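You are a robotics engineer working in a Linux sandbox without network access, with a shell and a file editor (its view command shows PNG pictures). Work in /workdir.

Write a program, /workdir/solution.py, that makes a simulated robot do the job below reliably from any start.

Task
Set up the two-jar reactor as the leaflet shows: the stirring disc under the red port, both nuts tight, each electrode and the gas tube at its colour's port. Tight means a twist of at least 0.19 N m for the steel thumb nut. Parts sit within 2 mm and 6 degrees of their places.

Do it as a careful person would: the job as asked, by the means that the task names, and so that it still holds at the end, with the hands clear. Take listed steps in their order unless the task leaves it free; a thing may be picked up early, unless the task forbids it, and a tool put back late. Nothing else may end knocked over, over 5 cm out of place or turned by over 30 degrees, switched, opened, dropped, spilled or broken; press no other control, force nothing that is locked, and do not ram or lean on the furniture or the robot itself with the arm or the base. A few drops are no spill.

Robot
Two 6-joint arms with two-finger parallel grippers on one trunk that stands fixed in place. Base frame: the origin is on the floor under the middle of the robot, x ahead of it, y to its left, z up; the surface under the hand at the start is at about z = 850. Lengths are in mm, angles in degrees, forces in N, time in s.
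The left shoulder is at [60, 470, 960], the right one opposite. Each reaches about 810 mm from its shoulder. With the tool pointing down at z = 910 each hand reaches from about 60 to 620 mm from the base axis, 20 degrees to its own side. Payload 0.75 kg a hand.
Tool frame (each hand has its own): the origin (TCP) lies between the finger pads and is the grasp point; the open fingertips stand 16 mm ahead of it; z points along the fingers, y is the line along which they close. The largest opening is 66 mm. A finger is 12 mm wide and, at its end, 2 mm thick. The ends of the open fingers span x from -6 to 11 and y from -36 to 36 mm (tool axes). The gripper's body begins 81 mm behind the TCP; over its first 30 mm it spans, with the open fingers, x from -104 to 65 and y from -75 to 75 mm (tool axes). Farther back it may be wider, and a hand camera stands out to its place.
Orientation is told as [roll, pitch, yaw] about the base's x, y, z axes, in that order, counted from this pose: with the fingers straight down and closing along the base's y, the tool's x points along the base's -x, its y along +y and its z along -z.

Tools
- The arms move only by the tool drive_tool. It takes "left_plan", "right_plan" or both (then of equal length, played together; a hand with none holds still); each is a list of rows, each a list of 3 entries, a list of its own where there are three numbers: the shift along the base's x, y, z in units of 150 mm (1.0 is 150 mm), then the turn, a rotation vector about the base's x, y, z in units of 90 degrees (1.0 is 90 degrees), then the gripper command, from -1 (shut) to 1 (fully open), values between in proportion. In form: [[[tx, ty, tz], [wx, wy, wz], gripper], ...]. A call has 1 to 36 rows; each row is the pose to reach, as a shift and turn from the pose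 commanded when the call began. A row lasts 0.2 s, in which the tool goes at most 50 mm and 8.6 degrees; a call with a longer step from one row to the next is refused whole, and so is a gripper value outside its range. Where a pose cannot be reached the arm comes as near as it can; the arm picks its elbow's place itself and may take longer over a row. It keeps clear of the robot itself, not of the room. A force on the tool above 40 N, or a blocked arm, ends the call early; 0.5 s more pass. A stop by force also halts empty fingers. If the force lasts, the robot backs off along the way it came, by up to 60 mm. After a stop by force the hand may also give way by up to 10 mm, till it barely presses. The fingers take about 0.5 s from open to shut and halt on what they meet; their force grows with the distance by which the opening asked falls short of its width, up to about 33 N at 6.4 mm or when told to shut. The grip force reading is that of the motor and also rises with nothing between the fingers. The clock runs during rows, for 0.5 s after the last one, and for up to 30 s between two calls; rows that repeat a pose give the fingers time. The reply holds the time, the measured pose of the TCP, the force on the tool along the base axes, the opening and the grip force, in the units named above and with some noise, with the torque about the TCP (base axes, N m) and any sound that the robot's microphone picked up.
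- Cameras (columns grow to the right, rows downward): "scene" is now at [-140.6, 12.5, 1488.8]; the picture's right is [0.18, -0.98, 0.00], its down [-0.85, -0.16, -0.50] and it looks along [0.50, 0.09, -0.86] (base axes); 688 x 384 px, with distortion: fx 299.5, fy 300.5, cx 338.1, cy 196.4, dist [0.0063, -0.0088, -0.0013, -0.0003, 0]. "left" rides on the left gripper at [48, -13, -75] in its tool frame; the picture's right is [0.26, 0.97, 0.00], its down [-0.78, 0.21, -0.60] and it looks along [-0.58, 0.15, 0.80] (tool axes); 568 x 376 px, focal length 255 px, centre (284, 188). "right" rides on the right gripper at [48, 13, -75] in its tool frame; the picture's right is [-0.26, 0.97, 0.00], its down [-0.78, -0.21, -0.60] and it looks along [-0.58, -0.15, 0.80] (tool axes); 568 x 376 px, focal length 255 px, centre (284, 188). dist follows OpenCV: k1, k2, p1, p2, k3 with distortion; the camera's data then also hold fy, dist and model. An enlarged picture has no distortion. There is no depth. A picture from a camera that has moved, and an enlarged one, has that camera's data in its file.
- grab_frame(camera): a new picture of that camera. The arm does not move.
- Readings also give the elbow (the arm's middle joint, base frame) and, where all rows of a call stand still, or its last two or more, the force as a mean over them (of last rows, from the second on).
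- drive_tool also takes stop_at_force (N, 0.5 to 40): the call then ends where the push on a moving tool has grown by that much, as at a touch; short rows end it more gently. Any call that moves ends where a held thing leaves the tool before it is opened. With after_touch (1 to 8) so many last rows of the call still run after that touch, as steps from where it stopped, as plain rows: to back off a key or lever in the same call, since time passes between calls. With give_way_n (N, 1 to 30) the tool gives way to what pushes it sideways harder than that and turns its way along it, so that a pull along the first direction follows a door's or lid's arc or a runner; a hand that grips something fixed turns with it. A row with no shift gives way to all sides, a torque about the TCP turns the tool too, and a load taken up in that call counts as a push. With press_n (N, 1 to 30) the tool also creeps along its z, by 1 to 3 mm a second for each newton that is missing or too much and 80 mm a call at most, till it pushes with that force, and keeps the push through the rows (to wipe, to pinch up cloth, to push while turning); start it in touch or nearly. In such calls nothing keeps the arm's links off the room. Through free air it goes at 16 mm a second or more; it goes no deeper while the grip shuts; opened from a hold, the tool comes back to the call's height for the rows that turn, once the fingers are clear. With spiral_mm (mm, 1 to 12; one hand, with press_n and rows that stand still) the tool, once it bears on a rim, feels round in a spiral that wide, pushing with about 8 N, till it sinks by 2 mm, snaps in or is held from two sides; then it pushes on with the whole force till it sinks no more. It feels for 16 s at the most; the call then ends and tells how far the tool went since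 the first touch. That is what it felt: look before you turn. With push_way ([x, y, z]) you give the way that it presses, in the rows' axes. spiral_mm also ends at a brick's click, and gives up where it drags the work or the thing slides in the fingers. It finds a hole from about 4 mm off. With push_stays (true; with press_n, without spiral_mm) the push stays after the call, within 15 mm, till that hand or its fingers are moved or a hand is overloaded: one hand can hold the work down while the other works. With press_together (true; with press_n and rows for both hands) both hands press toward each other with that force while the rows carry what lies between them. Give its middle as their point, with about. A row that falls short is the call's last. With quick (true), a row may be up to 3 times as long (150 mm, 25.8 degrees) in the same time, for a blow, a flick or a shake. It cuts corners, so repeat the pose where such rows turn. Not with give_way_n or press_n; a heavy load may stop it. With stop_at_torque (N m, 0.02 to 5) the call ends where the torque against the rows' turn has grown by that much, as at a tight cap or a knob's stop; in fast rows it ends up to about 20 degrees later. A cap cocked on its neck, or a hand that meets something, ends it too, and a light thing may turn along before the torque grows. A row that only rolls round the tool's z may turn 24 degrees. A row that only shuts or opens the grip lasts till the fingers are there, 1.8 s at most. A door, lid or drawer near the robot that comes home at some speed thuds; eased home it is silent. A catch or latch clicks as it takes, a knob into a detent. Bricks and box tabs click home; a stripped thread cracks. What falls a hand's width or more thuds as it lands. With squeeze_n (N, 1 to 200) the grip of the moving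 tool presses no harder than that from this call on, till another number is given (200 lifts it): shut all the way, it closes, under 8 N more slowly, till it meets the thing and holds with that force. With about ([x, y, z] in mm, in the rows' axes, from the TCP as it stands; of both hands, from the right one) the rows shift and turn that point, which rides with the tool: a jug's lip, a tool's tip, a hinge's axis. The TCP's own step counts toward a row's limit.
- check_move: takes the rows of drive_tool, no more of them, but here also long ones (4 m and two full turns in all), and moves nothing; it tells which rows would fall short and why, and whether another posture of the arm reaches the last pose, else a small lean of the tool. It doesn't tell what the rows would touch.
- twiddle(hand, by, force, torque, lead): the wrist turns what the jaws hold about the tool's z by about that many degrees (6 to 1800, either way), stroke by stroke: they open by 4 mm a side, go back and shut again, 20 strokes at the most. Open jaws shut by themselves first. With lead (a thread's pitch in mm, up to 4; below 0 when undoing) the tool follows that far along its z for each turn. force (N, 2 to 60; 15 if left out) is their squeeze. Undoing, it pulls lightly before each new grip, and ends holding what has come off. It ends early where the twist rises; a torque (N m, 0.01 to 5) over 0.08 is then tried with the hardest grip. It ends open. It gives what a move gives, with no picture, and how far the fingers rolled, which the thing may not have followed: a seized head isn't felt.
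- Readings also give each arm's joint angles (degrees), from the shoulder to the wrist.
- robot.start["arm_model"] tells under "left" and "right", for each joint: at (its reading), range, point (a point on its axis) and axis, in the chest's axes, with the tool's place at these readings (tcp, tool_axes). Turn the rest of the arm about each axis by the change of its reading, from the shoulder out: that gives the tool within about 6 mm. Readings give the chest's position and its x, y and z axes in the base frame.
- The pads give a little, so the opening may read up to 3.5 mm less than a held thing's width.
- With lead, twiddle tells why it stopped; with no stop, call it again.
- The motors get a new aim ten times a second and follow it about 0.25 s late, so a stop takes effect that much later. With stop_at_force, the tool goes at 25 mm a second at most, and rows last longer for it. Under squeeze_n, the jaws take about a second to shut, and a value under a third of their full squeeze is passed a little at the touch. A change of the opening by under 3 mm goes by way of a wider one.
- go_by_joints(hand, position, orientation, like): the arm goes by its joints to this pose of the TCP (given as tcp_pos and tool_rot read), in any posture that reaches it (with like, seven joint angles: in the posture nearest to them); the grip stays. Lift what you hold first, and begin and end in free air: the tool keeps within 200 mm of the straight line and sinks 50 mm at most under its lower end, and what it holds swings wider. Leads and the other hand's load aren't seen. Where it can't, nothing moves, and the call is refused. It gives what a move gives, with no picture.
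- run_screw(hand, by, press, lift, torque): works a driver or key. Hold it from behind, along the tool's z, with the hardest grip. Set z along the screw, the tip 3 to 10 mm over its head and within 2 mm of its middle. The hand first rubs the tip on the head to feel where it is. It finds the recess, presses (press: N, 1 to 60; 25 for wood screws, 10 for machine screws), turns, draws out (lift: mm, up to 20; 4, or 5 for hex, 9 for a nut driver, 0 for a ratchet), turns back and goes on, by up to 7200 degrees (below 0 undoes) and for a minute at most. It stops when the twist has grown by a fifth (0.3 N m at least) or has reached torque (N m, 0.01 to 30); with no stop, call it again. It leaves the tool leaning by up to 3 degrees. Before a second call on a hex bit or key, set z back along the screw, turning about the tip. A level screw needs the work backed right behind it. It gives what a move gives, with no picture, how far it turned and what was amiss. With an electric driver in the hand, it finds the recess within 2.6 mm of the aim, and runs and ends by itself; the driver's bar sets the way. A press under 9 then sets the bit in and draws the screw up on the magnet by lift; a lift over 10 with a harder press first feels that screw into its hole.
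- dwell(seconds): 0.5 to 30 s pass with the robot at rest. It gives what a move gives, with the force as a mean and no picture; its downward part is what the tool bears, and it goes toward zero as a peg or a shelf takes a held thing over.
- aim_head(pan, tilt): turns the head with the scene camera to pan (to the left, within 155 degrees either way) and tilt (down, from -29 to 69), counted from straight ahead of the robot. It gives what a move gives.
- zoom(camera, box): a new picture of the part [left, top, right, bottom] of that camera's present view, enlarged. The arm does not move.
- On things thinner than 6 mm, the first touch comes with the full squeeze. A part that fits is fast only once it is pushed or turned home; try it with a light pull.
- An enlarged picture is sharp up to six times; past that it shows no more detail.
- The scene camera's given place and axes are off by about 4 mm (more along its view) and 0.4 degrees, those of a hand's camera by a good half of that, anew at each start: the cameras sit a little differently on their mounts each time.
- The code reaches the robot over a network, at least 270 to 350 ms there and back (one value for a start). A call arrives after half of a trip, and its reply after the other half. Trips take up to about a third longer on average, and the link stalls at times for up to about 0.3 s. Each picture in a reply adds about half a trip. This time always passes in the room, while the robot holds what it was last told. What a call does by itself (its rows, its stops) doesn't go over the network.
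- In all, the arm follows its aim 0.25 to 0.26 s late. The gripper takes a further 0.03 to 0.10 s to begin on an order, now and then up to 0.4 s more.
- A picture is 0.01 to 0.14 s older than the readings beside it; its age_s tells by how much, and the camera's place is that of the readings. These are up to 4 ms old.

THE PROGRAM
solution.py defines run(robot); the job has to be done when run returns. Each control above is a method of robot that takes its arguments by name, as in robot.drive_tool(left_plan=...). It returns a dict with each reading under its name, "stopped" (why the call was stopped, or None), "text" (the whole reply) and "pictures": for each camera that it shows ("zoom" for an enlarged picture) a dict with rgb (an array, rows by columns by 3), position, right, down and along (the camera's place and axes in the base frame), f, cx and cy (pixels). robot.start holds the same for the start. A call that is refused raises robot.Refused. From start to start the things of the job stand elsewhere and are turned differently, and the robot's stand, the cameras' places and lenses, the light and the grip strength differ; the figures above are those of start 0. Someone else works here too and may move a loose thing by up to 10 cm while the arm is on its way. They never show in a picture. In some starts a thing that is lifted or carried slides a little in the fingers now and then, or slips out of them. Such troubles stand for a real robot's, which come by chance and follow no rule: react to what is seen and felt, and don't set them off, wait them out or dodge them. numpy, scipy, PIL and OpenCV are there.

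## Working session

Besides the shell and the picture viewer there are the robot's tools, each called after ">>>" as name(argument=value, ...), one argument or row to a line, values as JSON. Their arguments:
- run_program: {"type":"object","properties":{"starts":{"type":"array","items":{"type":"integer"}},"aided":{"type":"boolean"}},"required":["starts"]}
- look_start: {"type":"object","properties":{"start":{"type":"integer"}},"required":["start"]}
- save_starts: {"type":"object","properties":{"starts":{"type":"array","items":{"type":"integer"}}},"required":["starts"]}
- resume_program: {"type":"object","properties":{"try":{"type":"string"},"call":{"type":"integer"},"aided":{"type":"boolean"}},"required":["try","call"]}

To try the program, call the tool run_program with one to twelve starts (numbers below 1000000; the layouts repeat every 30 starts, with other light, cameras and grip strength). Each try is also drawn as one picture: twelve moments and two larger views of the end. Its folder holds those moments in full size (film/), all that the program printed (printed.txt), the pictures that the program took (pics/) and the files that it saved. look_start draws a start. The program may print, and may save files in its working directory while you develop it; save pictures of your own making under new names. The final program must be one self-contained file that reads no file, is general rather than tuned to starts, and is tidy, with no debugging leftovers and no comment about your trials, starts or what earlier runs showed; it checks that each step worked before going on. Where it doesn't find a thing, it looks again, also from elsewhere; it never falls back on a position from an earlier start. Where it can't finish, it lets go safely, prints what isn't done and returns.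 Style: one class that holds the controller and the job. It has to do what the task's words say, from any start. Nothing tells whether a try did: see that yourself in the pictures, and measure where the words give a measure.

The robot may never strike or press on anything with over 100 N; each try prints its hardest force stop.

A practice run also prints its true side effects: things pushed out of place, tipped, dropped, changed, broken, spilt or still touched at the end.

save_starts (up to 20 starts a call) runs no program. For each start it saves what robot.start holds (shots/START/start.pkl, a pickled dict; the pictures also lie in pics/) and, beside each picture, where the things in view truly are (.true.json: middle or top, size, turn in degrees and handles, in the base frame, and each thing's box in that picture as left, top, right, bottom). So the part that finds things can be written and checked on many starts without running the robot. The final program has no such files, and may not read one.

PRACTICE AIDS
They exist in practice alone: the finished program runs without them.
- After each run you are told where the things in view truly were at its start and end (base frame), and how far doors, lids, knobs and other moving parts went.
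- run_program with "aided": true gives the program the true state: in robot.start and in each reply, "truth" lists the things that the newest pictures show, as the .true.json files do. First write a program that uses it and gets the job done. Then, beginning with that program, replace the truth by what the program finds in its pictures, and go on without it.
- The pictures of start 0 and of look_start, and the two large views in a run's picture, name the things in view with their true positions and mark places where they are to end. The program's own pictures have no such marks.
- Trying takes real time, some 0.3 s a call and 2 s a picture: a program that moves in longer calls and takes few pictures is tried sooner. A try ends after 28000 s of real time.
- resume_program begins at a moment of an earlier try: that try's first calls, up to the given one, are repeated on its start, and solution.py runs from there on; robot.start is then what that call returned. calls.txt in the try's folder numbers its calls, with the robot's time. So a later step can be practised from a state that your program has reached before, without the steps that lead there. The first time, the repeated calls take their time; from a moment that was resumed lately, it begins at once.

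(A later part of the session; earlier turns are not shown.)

```bash
cd /workdir; ls -R runs; cat runs/002_start0/calls.txt; python3 - <<'E'
from PIL import Image
import glob
fs=sorted(glob.glob('runs/002_start0/pics/*zoom*.png'))
ims=[Image.open(f) for f in fs]
print([m.size for m in ims])
W=Image.new('RGB',(688*2,384*2))
for i,m in enumerate(ims[1:5]): W.paste(m,(688*(i%2),384*(i//2)))
W.save('pics/m.png')
W=Image.new('RGB',(688*2,384*2))
for i,m in enumerate([ims[0]]+ims[5:8]): W.paste(m,(688*(i%2),384*(i//2)))
W.save('pics/m2.png')
E
```

```text
runs:
002_start0

runs/002_start0:
calls.txt
film
film.png
pics
printed.txt
solution.py

runs/002_start0/film:
00_0s.png
01_0s.png
02_0s.png
03_3s.png
04_3s.png
05_3s.png
06_3s.png
07_3s.png
08_3s.png
09_8s.png
10_8s.png
11_8s.png

runs/002_start0/pics:
000_left.json
000_left.png
000_right.json
000_right.png
000_scene.json
000_scene.png
002_scene.json
002_scene.png
003_zoom.json
003_zoom.png
004_zoom.json
004_zoom.png
005_zoom.json
005_zoom.png
006_zoom.json
006_zoom.png
007_zoom.json
007_zoom.png
008_zoom.json
008_zoom.png
009_zoom.json
009_zoom.png
010_zoom.json
010_zoom.png
1 3.2 s drive_tool
2 3.5 s grab_frame
3 4.1 s zoom
4 4.5 s zoom
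5 5.0 s zoom
6 5.6 s zoom
7 6.1 s zoom
8 6.6 s zoom
9 7.2 s zoom
10 7.7 s zoom
[(688, 382), (688, 382), (688, 382), (688, 382), (688, 382), (688, 382), (688, 382), (688, 382)]
```

View /workdir/pics/m.png

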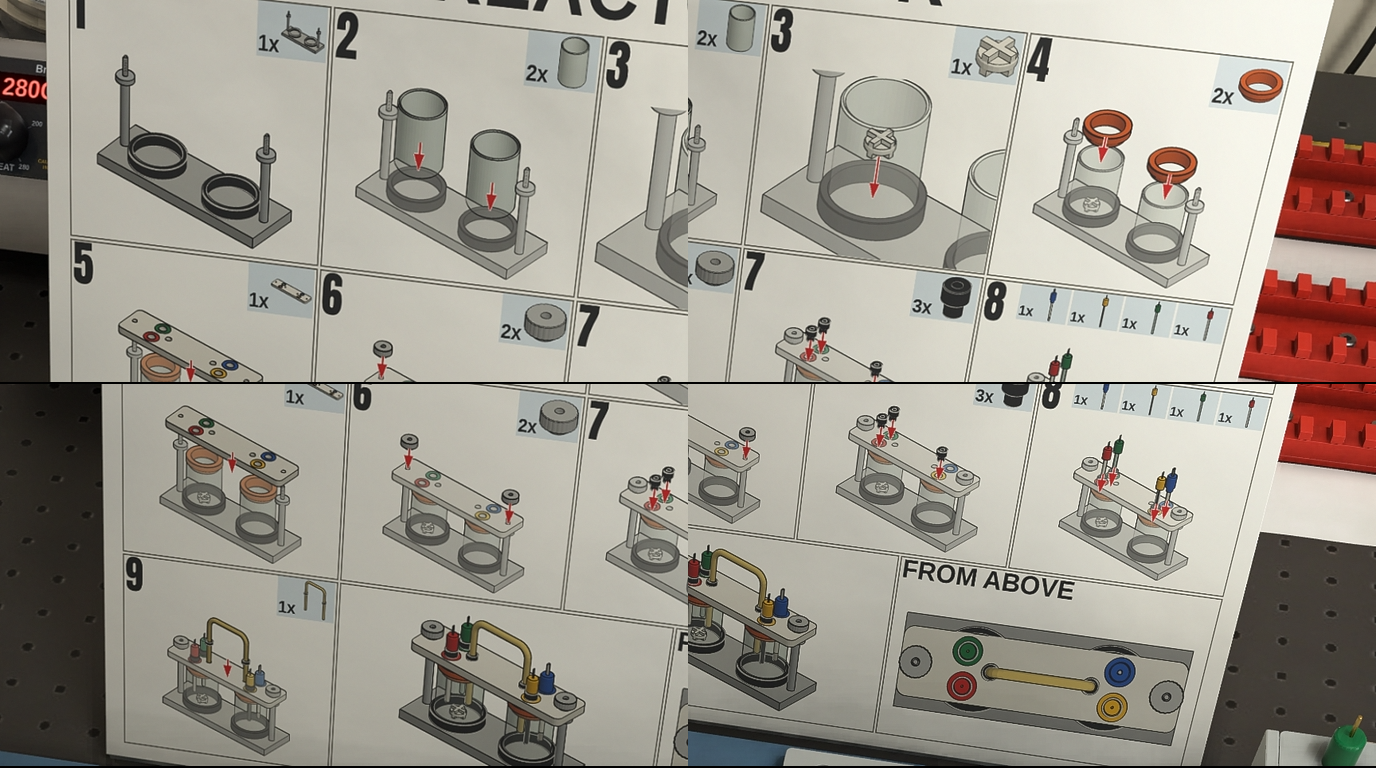

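View /workdir/pics/m2.png

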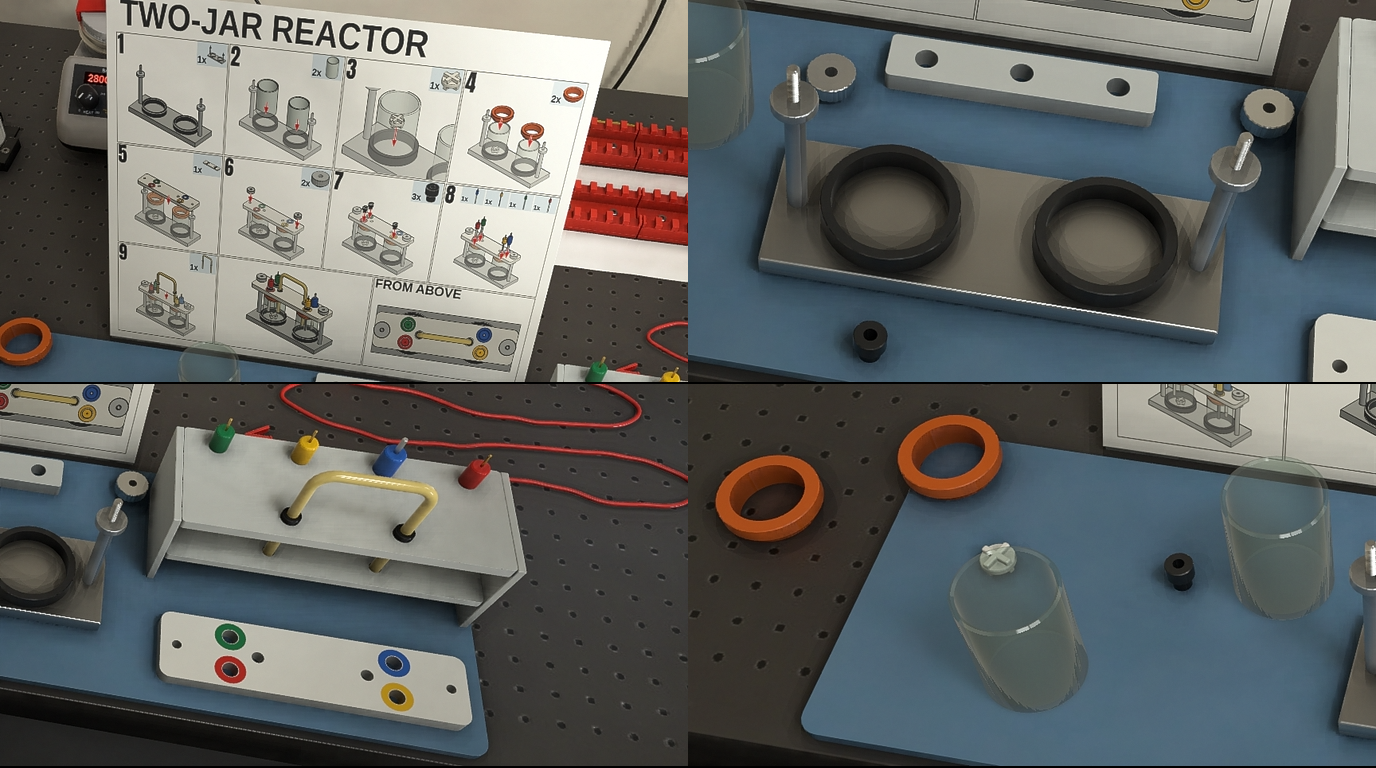

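View /workdir/runs/002_start0/film.png

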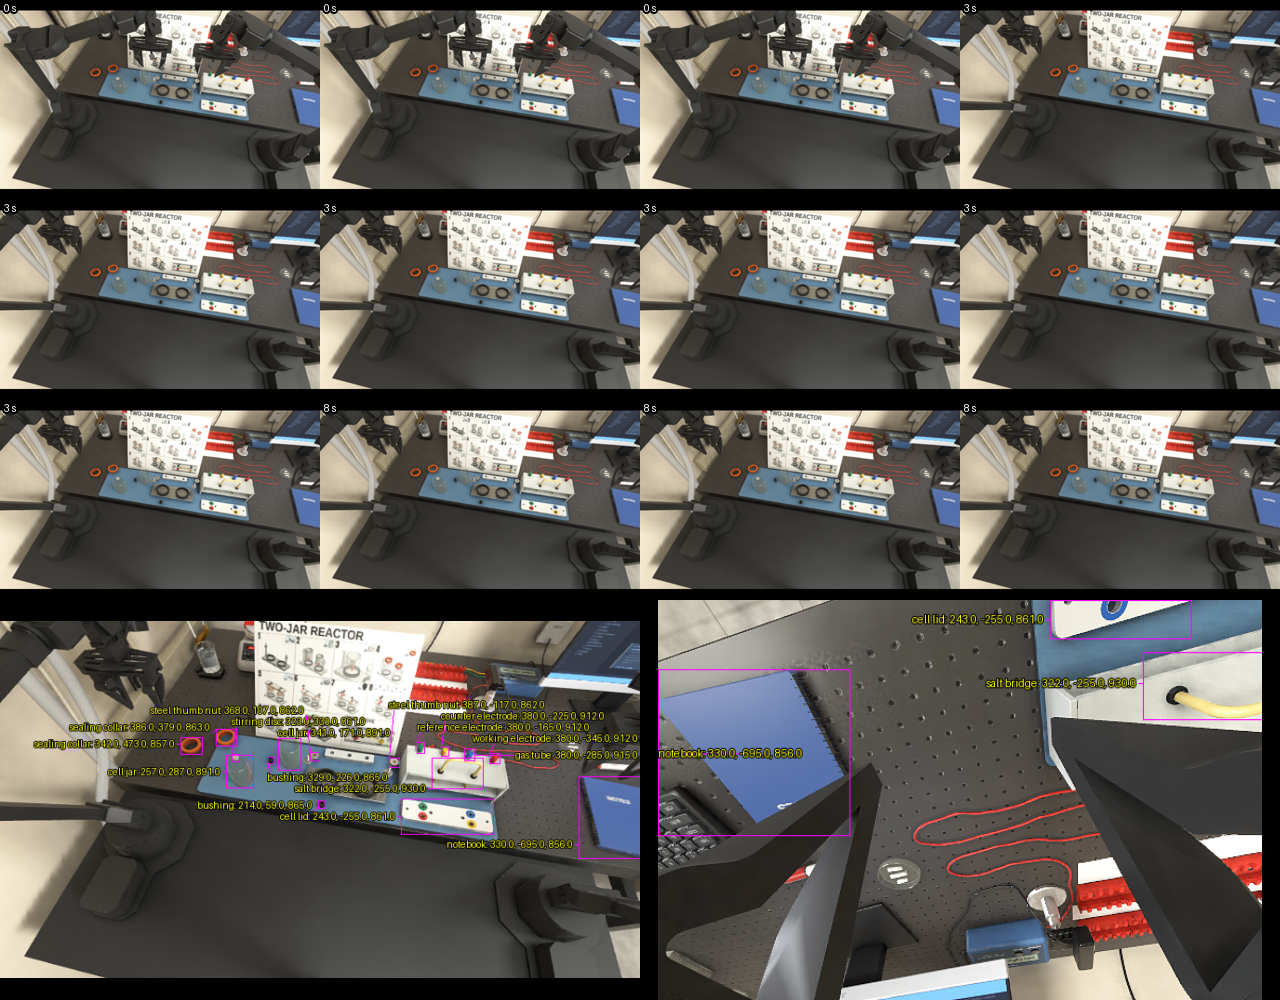

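```bash
cd /workdir; python3 - <<'E'
import json,collections
import numpy as np
D=collections.defaultdict(list)
for i in range(20):
    T={}
    for c in ['scene','left','right']:
        for x in json.load(open(f'/workdir/shots/{i}/pics/000_{c}.true.json'))['things']:
            T[(x['name'],tuple(x['centre']))]=x
    sb=[x for x in T.values() if x['name']=='salt bridge'][0]['centre']
    o=np.array([sb[0]-37,sb[1]+265,0])
    for x in T.values():
        c=np.array(x['centre'])-o
        D[x['name']].append(f"{i}:({c[0]:.0f},{c[1]:.0f},{c[2]:.0f})"+(f"t{x['tilt']}" if x['tilt'] else '')+(f"y{x['yaw']:.0f}" if x['name'] in('cell lid','jar stand') else ''))
        if len(D[x['name']])==1: print(x)
    if i==0: print(o)
    print(i,o[:2],end='; ')
print()
for k,v in D.items():
    if 'electrode' in k or k in('gas tube','salt bridge'): print(k,set(s.split(':')[1] for s in v))
    else: print(k,' '.join(v))
E
```

```text
{'name': 'cell jar', 'centre': [257.0, 287.0, 891.0], 'size': [57.0, 57.0, 70.0], 'yaw': -3.0, 'tilt': 0, 'foot_top_z': [856.0, 926.0]}
{'name': 'sealing collar', 'centre': [342.0, 473.0, 857.0], 'size': [58.0, 58.0, 15.0], 'yaw': 102.0, 'tilt': 0, 'foot_top_z': [850.0, 865.0]}
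{'name': 'stirring disc', 'centre': [323.0, 330.0, 861.0], 'size': [20.0, 20.0, 10.0], 'yaw': 68.0, 'tilt': 0, 'foot_top_z': [856.0, 866.0]}
{'name': 'cell lid', 'centre': [243.0, -255.0, 861.0], 'size': [220.0, 56.0, 10.0], 'yaw': -90.0, 'tilt': 0, 'foot_top_z': [856.0, 866.0], 'box': [42, 23, 252, 132]}
{'name': 'bushing', 'centre': [329.0, 226.0, 865.0], 'size': [16.0, 16.0, 18.0], 'yaw': 105.0, 'tilt': 0, 'foot_top_z': [856.0, 874.0]}
{'name': 'working electrode', 'centre': [380.0, -345.0, 912.0], 'size': [14.0, 14.0, 102.0], 'yaw': -90.0, 'tilt': 0, 'foot_top_z': [861.0, 963.0]}
{'name': 'reference electrode', 'centre': [380.0, -165.0, 912.0], 'size': [14.0, 14.0, 102.0], 'yaw': -90.0, 'tilt': 0, 'foot_top_z': [861.0, 963.0], 'box': [255, 199, 269, 223]}
{'name': 'counter electrode', 'centre': [380.0, -225.0, 912.0], 'size': [14.0, 14.0, 102.0], 'yaw': -90.0, 'tilt': 0, 'foot_top_z': [861.0, 963.0], 'box': [201, 210, 218, 235]}
{'name': 'gas tube', 'centre': [380.0, -285.0, 915.0], 'size': [16.0, 16.0, 104.0], 'yaw': -90.0, 'tilt': 0, 'foot_top_z': [863.0, 967.0], 'box': [149, 220, 164, 241]}
{'name': 'salt bridge', 'centre': [322.0, -255.0, 930.0], 'size': [92.0, 14.0, 117.0], 'yaw': -90.0, 'tilt': 0, 'foot_top_z': [871.0, 988.0], 'box': [109, 147, 206, 201]}
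{'name': 'steel thumb nut', 'centre': [368.0, 107.0, 862.0], 'size': [26.0, 26.0, 13.0], 'yaw': 74.0, 'tilt': 0, 'foot_top_z': [856.0, 869.0], 'box': [477, 97, 507, 119]}
{'name': 'set-up board', 'centre': [305.0, 10.0, 891.0], 'size': [780.0, 215.0, 83.0], 'yaw': -90.0, 'tilt': 0, 'foot_top_z': [850.0, 933.0], 'box': [26, 0, 568, 239]}
[285.  10.   0.]
0 [285.  10.]; {'name': 'jar stand', 'centre': [435.0, 60.0, 913.0], 'size': [220.0, 75.0, 113.0], 'yaw': -90.0, 'tilt': 0, 'foot_top_z': [856.0, 969.0], 'box': [346, 105, 531, 227]}
1 [435.  60.]; 2 [385.  10.]; 3 [385. -40.]; 4 [385.  10.]; {'name': 'notebook', 'centre': [430.0, -695.0, 856.0], 'size': [155.0, 210.0, 13.0], 'yaw': -94.0, 'tilt': 0, 'foot_top_z': [850.0, 863.0], 'box': [245, 39, 398, 227]}
5 [385.  10.]; 6 [285.  10.]; 7 [285. 110.]; 8 [285.  60.]; 9 [335.  60.]; 10 [435.  60.]; 11 [285.  10.]; 12 [335. 110.]; 13 [435.  10.]; 14 [285.  10.]; 15 [435. -40.]; 16 [385. 110.]; 17 [285. 160.]; 18 [335.  60.]; 19 [285.  60.]; 
cell jar 0:(-28,277,891) 0:(56,161,891) 1:(-57,238,891) 1:(56,169,891) 2:(-28,180,891) 2:(70,180,891) 3:(-28,180,891) 3:(62,189,891) 4:(-16,172,891) 4:(89,190,891) 5:(-28,180,891) 5:(61,214,891) 6:(-34,163,891) 6:(77,289,891) 7:(-64,289,891) 7:(70,180,891) 8:(-28,180,891) 8:(70,180,891) 9:(-47,173,891) 9:(70,180,891) 10:(-28,180,891) 10:(70,180,891) 11:(-34,203,891) 11:(70,180,891) 12:(-45,243,891) 12:(70,180,891) 13:(-28,180,891) 13:(57,185,891) 14:(-65,170,891) 14:(70,180,891) 15:(-13,199,891) 15:(70,180,891) 16:(-28,180,891) 16:(70,180,891) 17:(-28,180,891) 17:(70,180,891) 18:(-32,162,891) 18:(70,180,891) 19:(-28,180,891) 19:(84,217,891)
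sealing collar 0:(57,463,857) 0:(101,369,863) 1:(-56,379,863) 1:(89,371,863) 2:(-46,307,863) 2:(46,292,863) 3:(75,266,863) 3:(-6,441,857) 4:(-51,324,863) 4:(10,472,857) 5:(-46,341,863) 5:(103,364,863) 6:(-54,318,863) 6:(60,455,857) 7:(-56,397,862)t12 7:(21,287,863) 8:(-19,447,857) 8:(132,359,863)t14 9:(34,300,863) 9:(-63,372,863) 10:(-44,378,863) 10:(42,400,862)t11 11:(-63,309,863) 11:(-29,394,863)t14 12:(114,358,863) 12:(70,275,863) 13:(14,294,863) 13:(-58,377,863) 14:(-28,275,863) 14:(63,308,863) 15:(-27,467,857) 15:(83,362,863) 16:(83,451,857) 16:(88,331,863) 17:(102,444,857) 17:(56,289,863) 18:(7,290,863) 18:(103,379,863) 19:(-28,275,863) 19:(96,379,863)
stirring disc 0:(38,320,861) 1:(11,289,861) 2:(-2,398,858)t23 3:(37,328,861) 5:(-14,449,855) 6:(20,352,861) 7:(53,401,855) 8:(38,360,861) 9:(20,352,861) 10:(11,276,861) 11:(40,370,861) 12:(-4,460,855) 14:(2,383,861) 15:(13,277,861) 16:(14,389,861) 17:(-8,355,861) 18:(-32,403,855) 19:(-3,397,858)t25
cell lid 0:(-42,-265,861)y-90 1:(-42,-265,861)y-90 2:(-16,-303,861)y91 3:(-29,-299,861)y75 4:(-33,-328,861)y98 5:(-66,-262,861)y-90 6:(-42,-265,861)y-90 7:(-42,-265,861)y-90 8:(-42,-265,861)y-90 9:(-42,-265,861)y-90 10:(-34,-323,861)y101 11:(-42,-265,861)y-90 12:(-42,-265,861)y-90 13:(-62,-254,861)y-88 14:(-42,-265,861)y-90 15:(-8,-247,861)y-89 16:(-35,-339,861)y-90 17:(-42,-265,861)y-90 18:(-42,-265,861)y-90 19:(-42,-265,861)y-90
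bushing 0:(44,216,865) 0:(-71,49,865) 1:(-57,131,865) 1:(-86,-66,865) 2:(69,-29,864)t90 2:(-76,97,865) 3:(-84,261,865) 3:(-78,176,865) 4:(11,-161,865) 4:(100,278,865) 5:(62,-6,865) 5:(4,-162,865) 5:(167,-173,859) 6:(67,45,865) 6:(68,-64,865) 7:(-81,201,865) 7:(-65,0,865) 7:(66,-14,865) 8:(61,47,865) 8:(165,-234,859) 9:(164,318,859) 9:(-73,267,865) 9:(65,-37,865) 10:(94,288,865) 11:(51,299,865) 11:(166,-159,859) 11:(-83,-43,865) 12:(-62,-23,865) 12:(-77,-128,865) 12:(166,-157,859) 13:(112,164,865) 13:(-83,212,865) 13:(-65,-60,865) 14:(-60,-19,865) 14:(-60,-52,865) 14:(-82,86,865) 15:(170,-157,859) 15:(62,248,865) 16:(102,0,868) 16:(-83,137,865) 17:(71,-51,865) 17:(-72,-94,865) 17:(8,-153,865) 18:(-73,-75,865) 18:(68,9,865) 19:(102,50,868) 19:(-82,251,865) 19:(-80,53,865)
working electrode {'(95,-355,912)'}
reference electrode {'(95,-175,912)'}
counter electrode {'(95,-235,912)'}
gas tube {'(95,-295,915)'}
salt bridge {'(37,-265,930)'}
steel thumb nut 0:(83,97,862) 0:(102,-127,862) 1:(95,105,862) 1:(90,-115,862) 2:(95,105,862) 3:(86,86,862) 3:(95,-105,862) 4:(95,105,862) 4:(95,-105,862) 5:(93,116,862) 6:(95,105,862) 6:(95,-105,862) 7:(95,105,862) 7:(80,-103,862) 8:(95,105,862) 8:(74,-10,862) 9:(65,69,862) 9:(95,-105,862) 10:(95,105,862) 10:(95,-105,862) 11:(74,124,862) 11:(95,-105,862) 12:(95,105,862) 12:(101,-88,862) 13:(72,7,862) 14:(72,72,862) 14:(95,-105,862) 15:(72,118,862) 16:(95,105,862) 16:(66,-109,862) 17:(105,92,862) 17:(95,-105,862) 18:(77,89,862) 19:(85,146,862) 19:(173,-163,856)
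set-up board 0:(20,0,891) 2:(20,0,891) 3:(20,0,891) 4:(20,0,891) 8:(20,0,891) 17:(20,0,891)
jar stand 1:(0,0,913)y-90 2:(0,0,913)y-90 4:(0,0,913)y-90 6:(0,0,913)y-90 10:(0,0,913)y-90 13:(0,0,913)y-90 15:(0,0,913)y-90 18:(0,0,913)y-90
notebook 5:(45,-705,856) 10:(45,-705,856) 13:(45,-705,856) 15:(45,-705,856) 16:(45,-705,856) 18:(45,-705,856)
```

```bash
mkdir -p /workdir/dev; cd /workdir; cat > dev/base.py <<'E'
import numpy as np, cv2, pickle
from scipy.spatial.transform import Rotation as Rot
DOWN=np.diag([-1.,1.,-1.])
def rv(v): return Rot.from_rotvec(v).as_matrix()
def logr(R): return Rot.from_matrix(R).as_rotvec()
def rz(d): return rv([0,0,np.radians(d)])
def ry(d): return rv([0,np.radians(d),0])
def rx(d): return rv([np.radians(d),0,0])
def rpy(a): return Rot.from_euler('xyz',a,degrees=True).as_matrix()@DOWN
def to_rpy(R): return Rot.from_matrix(R@DOWN).as_euler('xyz',degrees=True)
def tool(yaw,tilt=0,flip=False):
    R=rz(yaw)@ry(-tilt)@DOWN
    return R@rz(180) if flip else R
J=[0,1,3,4,5,6]
class Arm:
    def __init__(s,m,chest=(0,0,960)):
        s.at=np.array(m['at'])[J]; s.pt=np.array(m['point'])[J]+chest; s.ax=np.array(m['axis'])[J]
        s.ax/=np.linalg.norm(s.ax,axis=1)[:,None]
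        s.rng=np.array(m['range'])[J]; s.p=np.array(m['tcp'])+chest; s.R=Rot.from_matrix(np.array(m['tool_axes']).T).as_matrix()
    def fk(s,q,jac=False):
        R=np.eye(3);t=np.zeros(3);A=[];P=[]
        for i in range(6):
            A.append(R@s.ax[i]);P.append(R@s.pt[i]+t)
            Ri=rv(s.ax[i]*np.radians(q[i]-s.at[i]))
            t=t+R@(s.pt[i]-Ri@s.pt[i]);R=R@Ri
        p=R@s.p+t
        if jac:
            A=np.array(A);P=np.array(P)
            return p,R@s.R,np.vstack([np.cross(A,p-P).T,A.T]),P
        return p,R@s.R
    def ik(s,p,R,q):
        q=np.array(q,float)
        for _ in range(60):
            pp,RR,Jm,_=s.fk(q,True)
            e=np.r_[p-pp,200*logr(R@RR.T)];Jm[3:]*=200
            if np.abs(e).max()<1e-3: break
            d=np.degrees(np.linalg.solve(Jm.T@Jm+4*np.eye(6),Jm.T@e))
            q=np.clip(q+d*min(1,15/np.abs(d).max()),s.rng[:,0],s.rng[:,1])
        return q,np.abs(e).max()
class Dev:
    def __init__(s,robot):
        s.robot=robot;s.r=robot.start;s.log=[]
        s.cmd={h:s.pose(h) for h in('left','right')};s.g={'left':1,'right':1}
        s.pics=[]
    def pose(s,h): return np.array(s.r[h+'_tcp_pos']),rpy(s.r[h+'_tool_rot'])
    def move(s,h,p=None,R=None,g=None,step=30,astep=7,hold=0,**kw):
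        p0,R0=s.cmd[h];p=p0 if p is None else np.array(p,float);R=R0 if R is None else R
        if g is not None:s.g[h]=g
        w=logr(R@R0.T);n=int(max(1,np.ceil(np.linalg.norm(p-p0)/step),np.ceil(np.degrees(np.linalg.norm(w))/astep)))
        if n+hold>36:
            s.move(h,(p+p0)/2,rv(w/2)@R0,None,step,astep);return s.move(h,p,R,None,step,astep,hold,**kw)
        rows=[[list((p-p0)*min(1,(i+1)/n)/150),list(w*min(1,(i+1)/n)/(np.pi/2)),s.g[h]] for i in range(n+hold)]
        s.r=s.robot.drive_tool(**{h+'_plan':rows},**kw);s.cmd[h]=(p,R)
        if s.r['stopped']: print('STOP',s.r['stopped'])
        s.log.append(dict(h=h,p=p,R=R,r={k:v for k,v in s.r.items() if k not in('pictures',)}))
        return s.r
    def pic(s,cam,tag='',box=None):
        r=s.robot.grab_frame(camera=cam) if box is None else s.robot.zoom(camera=cam,box=[float(b) for b in box])
        p=dict(r['pictures'][cam if box is None else 'zoom']);p['tag']=tag;p['cam']=cam;p['box']=box;p['r']={k:v for k,v in s.r.items() if k!='pictures'};p['truth']=r.get('truth')
        s.pics.append(p);return p
    def save(s):
        pickle.dump(dict(log=s.log,pics=s.pics,start={k:v for k,v in s.robot.start.items() if k!='pictures'}),open('data.pkl','wb'))
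def proj(p,X):
    X=np.atleast_2d(X)-p['position'];z=X@p['along']
    return np.c_[p['cx']+p['f']*(X@p['right'])/z,p['cy']+p.get('fy',p['f'])*(X@p['down'])/z]
E
cat > solution.py <<'E'
import sys,os,time
sys.path.insert(0,'/workdir/dev')
print(os.getcwd(),os.listdir('.'),os.path.exists('/workdir/dev'),os.cpu_count())
from base import *
def run(robot):
    d=Dev(robot);t0=time.time()
    d.move('left',[270,300,1100],tool(0))
    d.move('right',[270,-200,1100],tool(0))
    # right camera looks at the left gripper
    d.move('right',[230,-60,1120],tool(90,55))
    d.move('left',[230,130,1100],tool(0))
    d.pic('right','side');d.pic('left','own open')
    d.move('left',R=tool(-90));d.pic('right','front open')
    d.move('left',g=-0.4,hold=4);d.pic('right','front 20');d.pic('left','own 20')
    d.move('left',g=-1,hold=4);d.pic('right','front 0');d.pic('left','own 0')
    d.move('left',R=tool(0));d.move('left',R=tool(90));d.pic('right','back 0')
    d.move('left',R=tool(0),g=1)
    print(d.r['text'])
    print(time.time()-t0)
    d.save()
E
```

```text
(no output)
```

>>> run_program(
  starts=[0],
)

```text
start 0: the program ran to its end; ended at 33 s after 18 calls; force stops 0; side effects: none; picture: runs/003_start0/film.png
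truly, at the start (base frame, mm): cell jar middle [257.0, 287.0, 891.0], turned -3.0 degrees; sealing collar middle [342.0, 473.0, 857.0], turned 102.0 degrees; cell jar middle [341.0, 171.0, 891.0], turned 94.0 degrees; sealing collar middle [386.0, 379.0, 863.0], turned -17.0 degrees; stirring disc middle [323.0, 330.0, 861.0], turned 68.0 degrees; cell lid middle [243.0, -255.0, 861.0], turned -90.0 degrees; bushing middle [329.0, 226.0, 865.0], turned 105.0 degrees; bushing middle [214.0, 59.0, 865.0], turned 155.0 degrees; working electrode middle [380.0, -345.0, 912.0], turned -90.0 degrees; reference electrode middle [380.0, -165.0, 912.0], turned -90.0 degrees; counter electrode middle [380.0, -225.0, 912.0], turned -90.0 degrees; gas tube middle [380.0, -285.0, 915.0], turned -90.0 degrees; salt bridge middle [322.0, -255.0, 930.0], turned -90.0 degrees; steel thumb nut middle [368.0, 107.0, 862.0], turned 74.0 degrees; steel thumb nut middle [387.0, -117.0, 862.0], turned -25.0 degrees; set-up board middle [305.0, 10.0, 891.0], turned -90.0 degrees
truly, at the end (base frame, mm): cell jar middle [257.0, 287.0, 891.0], turned -3.0 degrees; sealing collar middle [342.0, 473.0, 857.0], turned 102.0 degrees; cell jar middle [341.0, 171.0, 891.0], turned 94.0 degrees; sealing collar middle [386.0, 379.0, 863.0], turned -17.0 degrees; stirring disc middle [323.0, 330.0, 861.0], turned 68.0 degrees; cell lid middle [243.0, -255.0, 861.0], turned -90.0 degrees; bushing middle [329.0, 226.0, 865.0], turned 105.0 degrees; bushing middle [214.0, 59.0, 865.0], turned 155.0 degrees; bushing middle [435.0, -191.0, 859.0], turned 172.0 degrees; working electrode middle [380.0, -345.0, 912.0], turned -90.0 degrees; gas tube middle [380.0, -285.0, 915.0], turned -90.0 degrees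; salt bridge middle [322.0, -255.0, 930.0], turned -90.0 degrees; steel thumb nut middle [368.0, 107.0, 862.0], turned 74.0 degrees; steel thumb nut middle [387.0, -117.0, 862.0], turned -25.0 degrees; jar stand middle [285.0, 10.0, 913.0], turned -90.0 degrees; set-up board middle [305.0, 10.0, 891.0], turned -90.0 degrees
/workdir/runs/003_start0 ['.link', 'solution.py', 'printed.txt', 'pics'] True 2
time_s: 32.5
left_tcp_pos: [230.4, 127.8, 1097.4]
left_tool_rot: [0.2, 0.0, 0.2]
left_wrist_force: [1.6, -3.5, 1.7]
left_wrist_torque: [0.08, 0.06, -0.02]
left_grip_width: 66.0
left_gripper_force: 0.0
left_joint angles: [63.6, 5.2, 0.0, 76.5, -0.1, 98.6, 63.7]
left_elbow: [98.8, 395.3, 1254.8]
right_tcp_pos: [230.6, -60.5, 1121.2]
right_tool_rot: [1.7, -54.8, 89.5]
right_wrist_force: [-0.2, -0.7, -0.5]
right_wrist_torque: [-0.02, -0.01, 0.04]
right_grip_width: 65.9
right_gripper_force: 0.3
right_joint angles: [54.6, -10.5, 0.0, 106.2, 43.9, 45.1, -56.5]
right_elbow: [60.2, -470.7, 1266.6]
left joints allow a turn about the tool's z of: [230.0, -110.0]
chest position: [-0.1, 0.1, 960.1]
chest axes: [[1.0, 0.0, 0.0], [0.0, 1.0, 0.0], [0.0, 0.0, 1.0]]
head pan, tilt: [10.6, 59.8]
46.43063282966614
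```

```bash
cd /workdir; cat > dev/sheet.py <<'E'
import sys,pickle,numpy as np,cv2
def sheet(ims,out,cols=3,scale=1.0,labels=None):
    ims=[cv2.resize(m,None,fx=scale,fy=scale,interpolation=cv2.INTER_AREA) if scale!=1 else m.copy() for m in ims]
    h=max(m.shape[0] for m in ims);w=max(m.shape[1] for m in ims);rows=(len(ims)+cols-1)//cols
    W=np.zeros((rows*h,cols*w,3),np.uint8)
    for i,m in enumerate(ims):
        m=np.ascontiguousarray(m)
        if labels: cv2.putText(m,str(labels[i]),(3,13),cv2.FONT_HERSHEY_SIMPLEX,0.45,(255,255,0),1,cv2.LINE_AA)
        W[i//cols*h:i//cols*h+m.shape[0],i%cols*w:i%cols*w+m.shape[1]]=m
    cv2.imwrite(out,W[...,::-1])
if __name__=='__main__':
    import glob
    run=sorted(glob.glob('/workdir/runs/%s*'%sys.argv[1]))[0]
    P=pickle.load(open(run+'/data.pkl','rb'))['pics']
    idx=eval(sys.argv[2]) if len(sys.argv)>2 else range(len(P))
    cols=int(sys.argv[3]) if len(sys.argv)>3 else 3
    sc=float(sys.argv[4]) if len(sys.argv)>4 else 1
    gam=float(sys.argv[5]) if len(sys.argv)>5 else 1
    sheet([(255*(P[i]['rgb']/255.)**gam).astype(np.uint8) for i in idx],'/workdir/pics/m.png',cols,sc,[f"{i} {P[i]['tag']}" for i in idx])
E
python3 dev/sheet.py 003 "range(8)" 3 1 0.6
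```

```text
(no output)
```

View /workdir/pics/m.png

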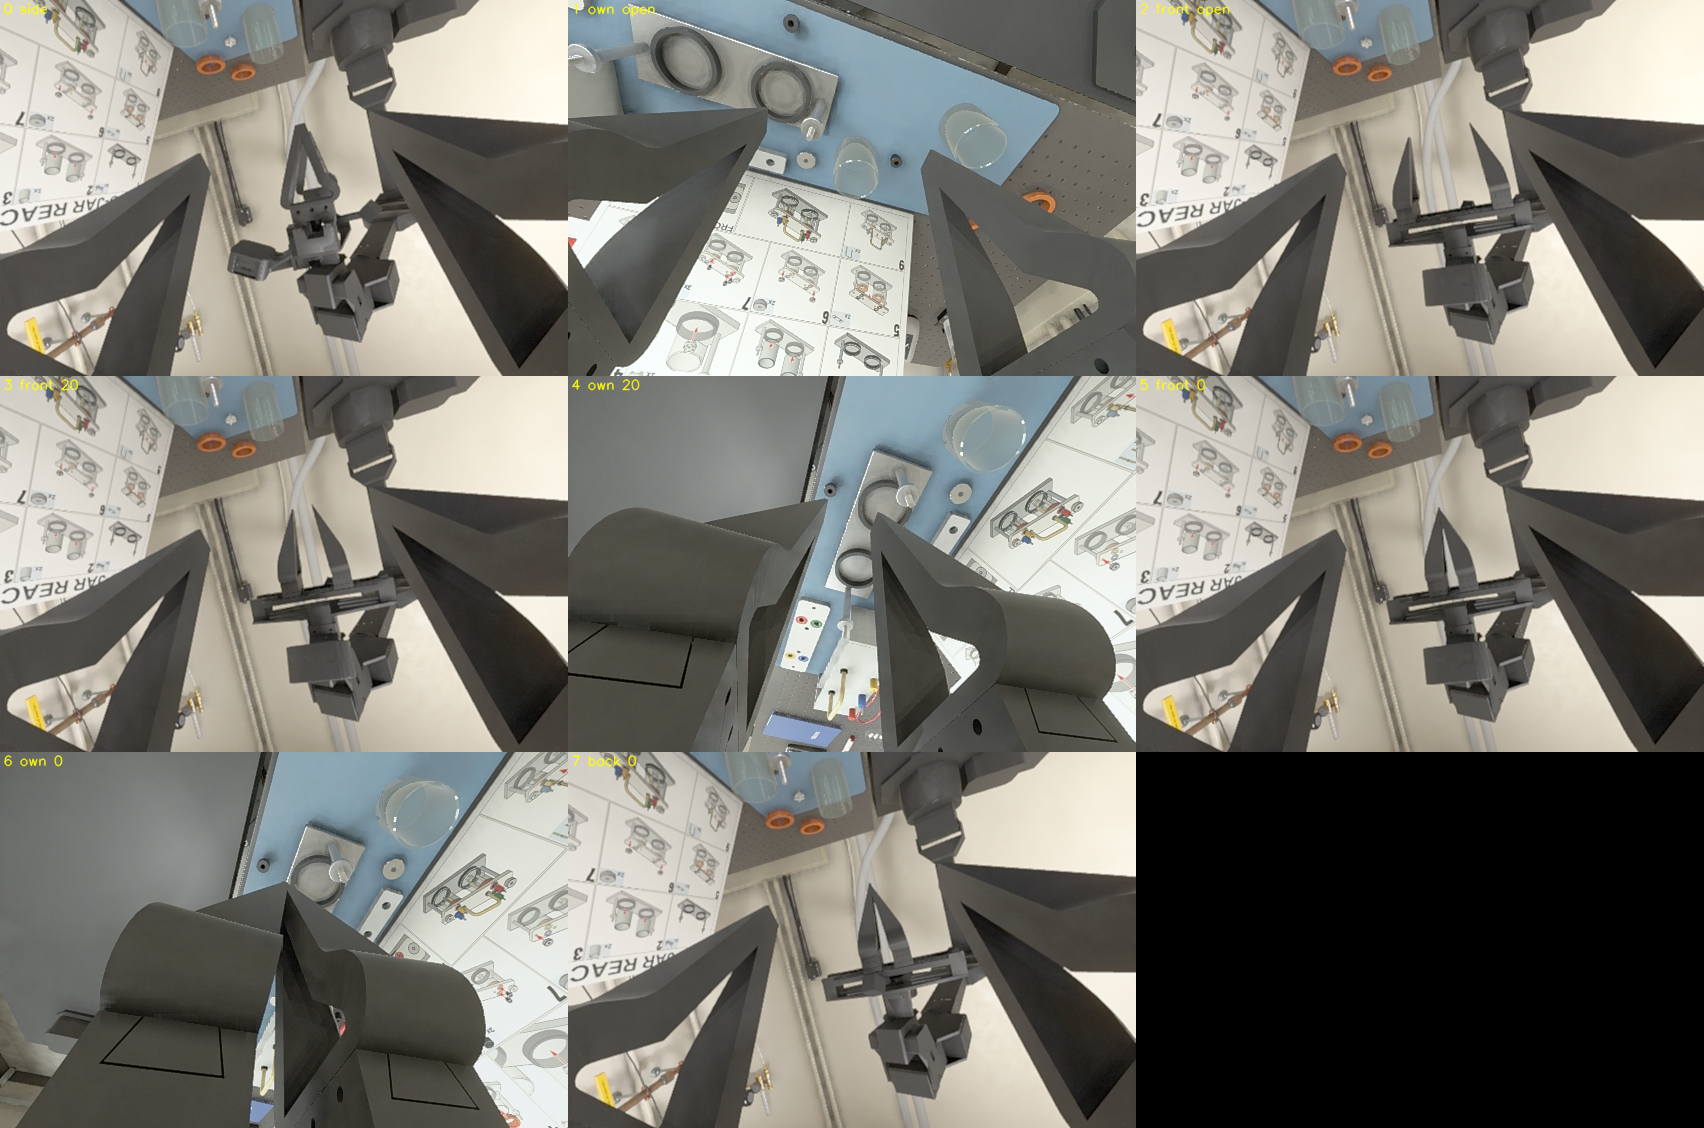

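```bash
cd /workdir; cat >> dev/base.py <<'E'
def zoom_at(d,cam,X,half,tag):
    p0,R0=d.pose(cam);s=1 if cam=='left' else -1
    c=dict(position=p0+R0@[48,-13*s,-75],right=R0@[0.26*s,0.97,0],down=R0@[-0.78,0.21*s,-0.6],along=R0@[-0.58,0.15*s,0.8],f=255.3,cx=284,cy=188)
    u,v=proj(c,X)[0];z=(np.array(X)-c['position'])@c['along']
    hh=max(31.4,255.3*half/z);hw=hh*568/376
    u=np.clip(u,hw,568-hw);v=np.clip(v,hh,376-hh)
    return d.pic(cam,tag,[u-hw,v-hh,u+hw,v+hh])
def aim(d,h,X,dist,yaw,elev,off=22):
    """camera looks at X from azimuth yaw, elev degrees from vertical; X lies off degrees above picture centre"""
    R=tool(yaw,elev-(36-off));s=1 if h=='left' else -1
    ray=rz(yaw)@ry(-elev)@[0,0,-1]
    c=np.array(X)-dist*ray
    p=c-R@[48,-13*s,-75]
    print(h,np.round(p))
    d.move(h,p,R,hold=2)
E
cat > solution.py <<'E'
import sys,os,time
sys.path.insert(0,'/workdir/dev')
from base import *
def run(robot):
    d=Dev(robot);t0=time.time()
    d.move('right',[230,-350,1120],tool(0))
    d.move('left',[230,200,1120],tool(0))
    L='left';Rr='right'
    aim(d,L,[285,10,900],290,-20,0);d.pic(L,'top');zoom_at(d,L,[285,10,890],100,'stand top');zoom_at(d,L,[285,90,920],45,'stand L top')
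    aim(d,L,[285,10,900],300,-50,45);d.pic(L,'obl');zoom_at(d,L,[285,10,900],90,'stand');zoom_at(d,L,[285,108,950],22,'post');zoom_at(d,L,[368,107,862],20,'nut');zoom_at(d,L,[285,60,875],45,'well')
    d.move('left',[230,300,1120],tool(0))
    aim(d,L,[340,330,860],230,0,0);d.pic(L,'top');zoom_at(d,L,[323,330,861],20,'disc');zoom_at(d,L,[386,379,863],35,'collar');zoom_at(d,L,[329,226,865],20,'bush');zoom_at(d,L,[257,287,891],50,'jar')
    aim(d,L,[340,330,860],260,-60,62);d.pic(L,'obl');zoom_at(d,L,[323,330,861],20,'disc');zoom_at(d,L,[386,379,863],35,'collar');zoom_at(d,L,[329,226,865],20,'bush');zoom_at(d,L,[257,287,891],50,'jar');zoom_at(d,L,[368,107,862],20,'nut')
    d.move('left',[230,350,1120],tool(0))
    aim(d,Rr,[243,-255,860],240,0,0);d.pic(Rr,'top');zoom_at(d,Rr,[243,-255,866],80,'lid');zoom_at(d,Rr,[243,-185,866],35,'lid L');zoom_at(d,Rr,[243,-325,866],35,'lid R')
    d.move(Rr,[330,-300,1130],tool(0))
    aim(d,Rr,[360,-255,940],230,0,0);d.pic(Rr,'top');zoom_at(d,Rr,[350,-255,940],80,'rack');zoom_at(d,Rr,[435,-191,859],30,'bush')
    aim(d,Rr,[340,-255,930],250,30,62);d.pic(Rr,'obl');zoom_at(d,Rr,[340,-255,930],90,'rack');zoom_at(d,Rr,[380,-345,945],22,'red');zoom_at(d,Rr,[380,-285,945],22,'blue');zoom_at(d,Rr,[322,-294,950],40,'bridge')
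    print(time.time()-t0)
    d.save()
E
```

```text
(no output)
```

>>> run_program(
  starts=[0],
  aided=true,
)

```text
start 0: the program ran to its end; ended at 47 s after 43 calls; force stops 0; side effects: none; picture: runs/004_start0/film.png
truly, at the start (base frame, mm): cell jar middle [257.0, 287.0, 891.0], turned -3.0 degrees; sealing collar middle [342.0, 473.0, 857.0], turned 102.0 degrees; cell jar middle [341.0, 171.0, 891.0], turned 94.0 degrees; sealing collar middle [386.0, 379.0, 863.0], turned -17.0 degrees; stirring disc middle [323.0, 330.0, 861.0], turned 68.0 degrees; cell lid middle [243.0, -255.0, 861.0], turned -90.0 degrees; bushing middle [329.0, 226.0, 865.0], turned 105.0 degrees; bushing middle [214.0, 59.0, 865.0], turned 155.0 degrees; working electrode middle [380.0, -345.0, 912.0], turned -90.0 degrees; reference electrode middle [380.0, -165.0, 912.0], turned -90.0 degrees; counter electrode middle [380.0, -225.0, 912.0], turned -90.0 degrees; gas tube middle [380.0, -285.0, 915.0], turned -90.0 degrees; salt bridge middle [322.0, -255.0, 930.0], turned -90.0 degrees; steel thumb nut middle [368.0, 107.0, 862.0], turned 74.0 degrees; steel thumb nut middle [387.0, -117.0, 862.0], turned -25.0 degrees; set-up board middle [305.0, 10.0, 891.0], turned -90.0 degrees
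truly, at the end (base frame, mm): cell jar middle [257.0, 287.0, 891.0], turned -3.0 degrees; sealing collar middle [342.0, 473.0, 857.0], turned 102.0 degrees; cell jar middle [341.0, 171.0, 891.0], turned 94.0 degrees; sealing collar middle [386.0, 379.0, 863.0], turned -17.0 degrees; stirring disc middle [323.0, 330.0, 861.0], turned 68.0 degrees; cell lid middle [243.0, -255.0, 861.0], turned -90.0 degrees; bushing middle [329.0, 226.0, 865.0], turned 105.0 degrees; bushing middle [214.0, 59.0, 865.0], turned 155.0 degrees; working electrode middle [380.0, -345.0, 912.0], turned -90.0 degrees; reference electrode middle [380.0, -165.0, 912.0], turned -90.0 degrees; counter electrode middle [380.0, -225.0, 912.0], turned -90.0 degrees; gas tube middle [380.0, -285.0, 915.0], turned -90.0 degrees; salt bridge middle [322.0, -255.0, 930.0], turned -90.0 degrees; steel thumb nut middle [368.0, 107.0, 862.0], turned 74.0 degrees; steel thumb nut middle [387.0, -117.0, 862.0], turned -25.0 degrees; set-up board middle [305.0, 10.0, 891.0], turned -90.0 degrees
left [ 316.   12. 1106.]
left [ 210.  120. 1073.]
left [ 368.  343. 1006.]
left [280. 459. 968.]
right [ 271. -268. 1016.]
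right [ 388. -268. 1086.]
right [ 231. -333. 1033.]
85.41411185264587
```

```bash
cd /workdir; python3 dev/sheet.py 004 "range(0,20)" 5 0.7 0.8
```

```text
(no output)
```

View /workdir/pics/m.png

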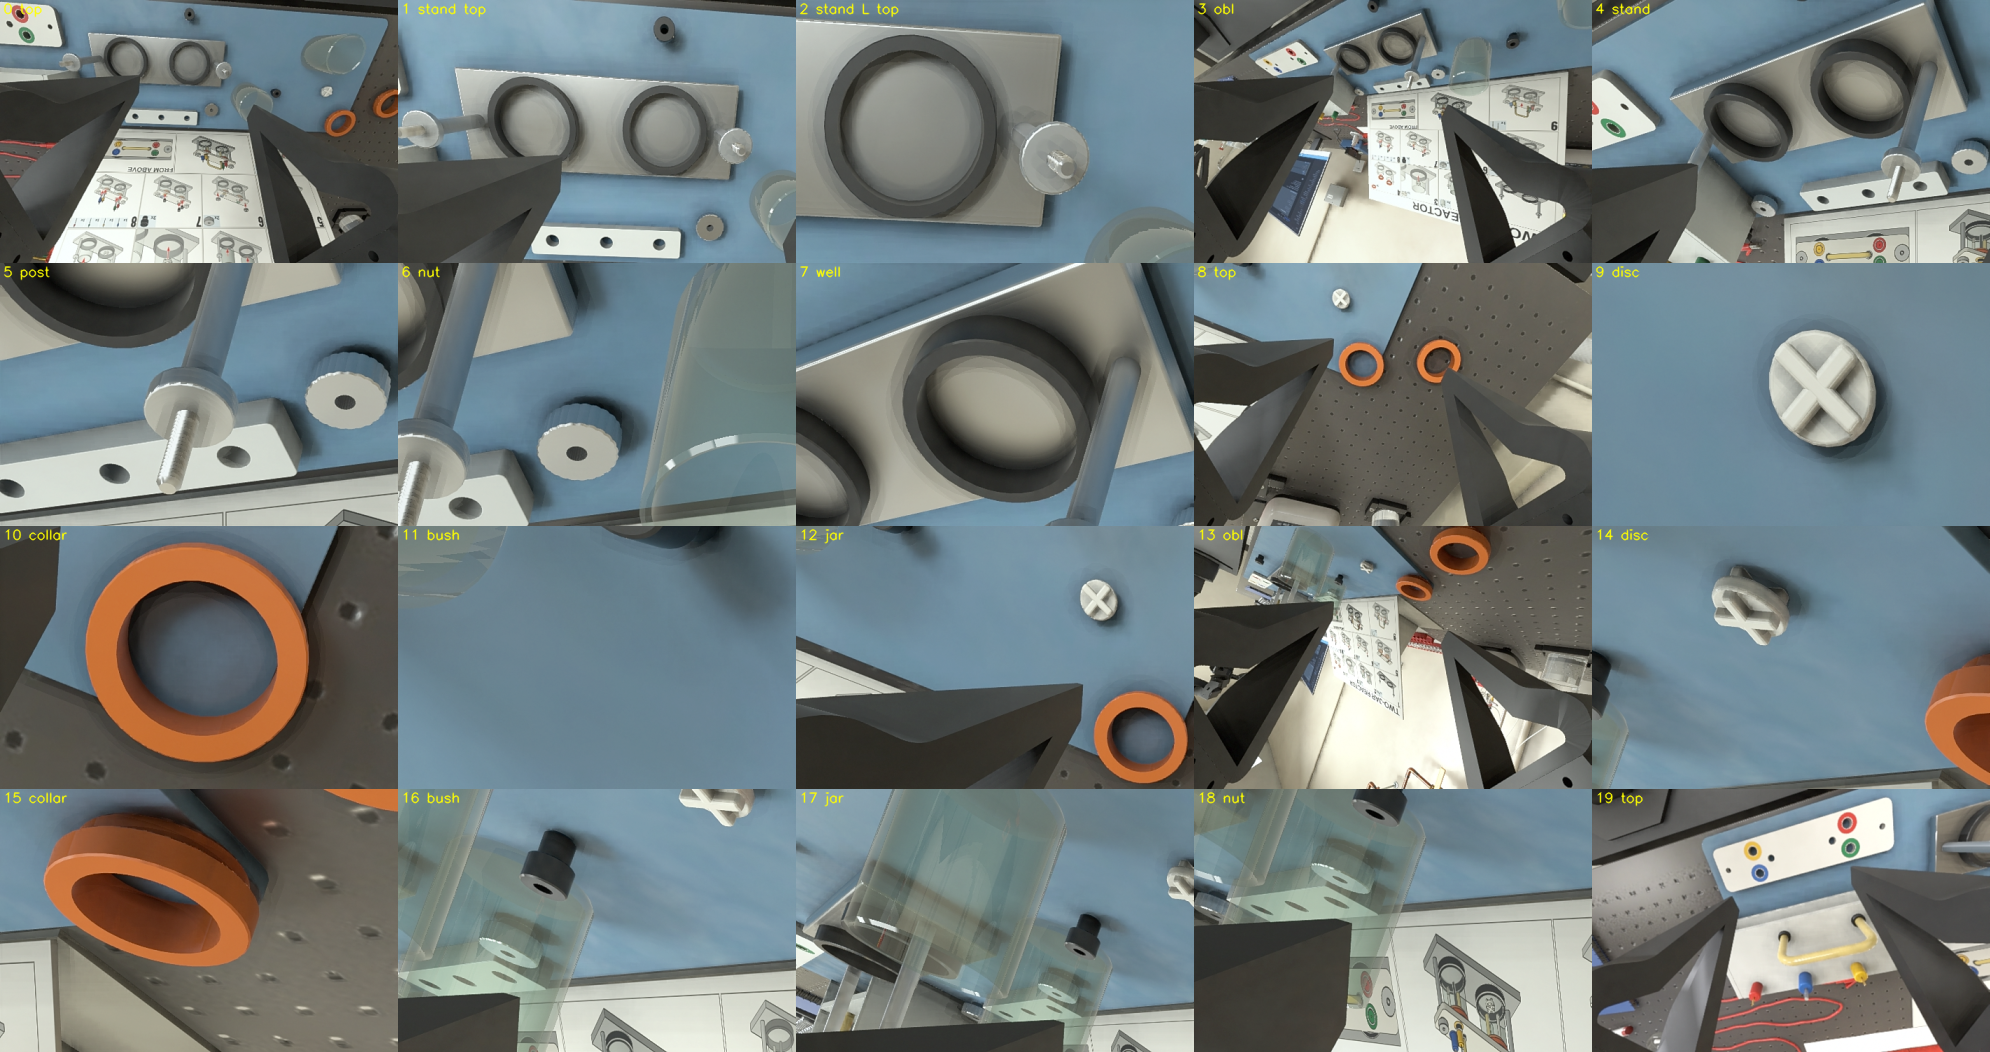

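```bash
cd /workdir; python3 dev/sheet.py 004 "[20,21,22,24,25,26,27,28,29,30]" 4 0.8 0.8
```

```text
(no output)
```

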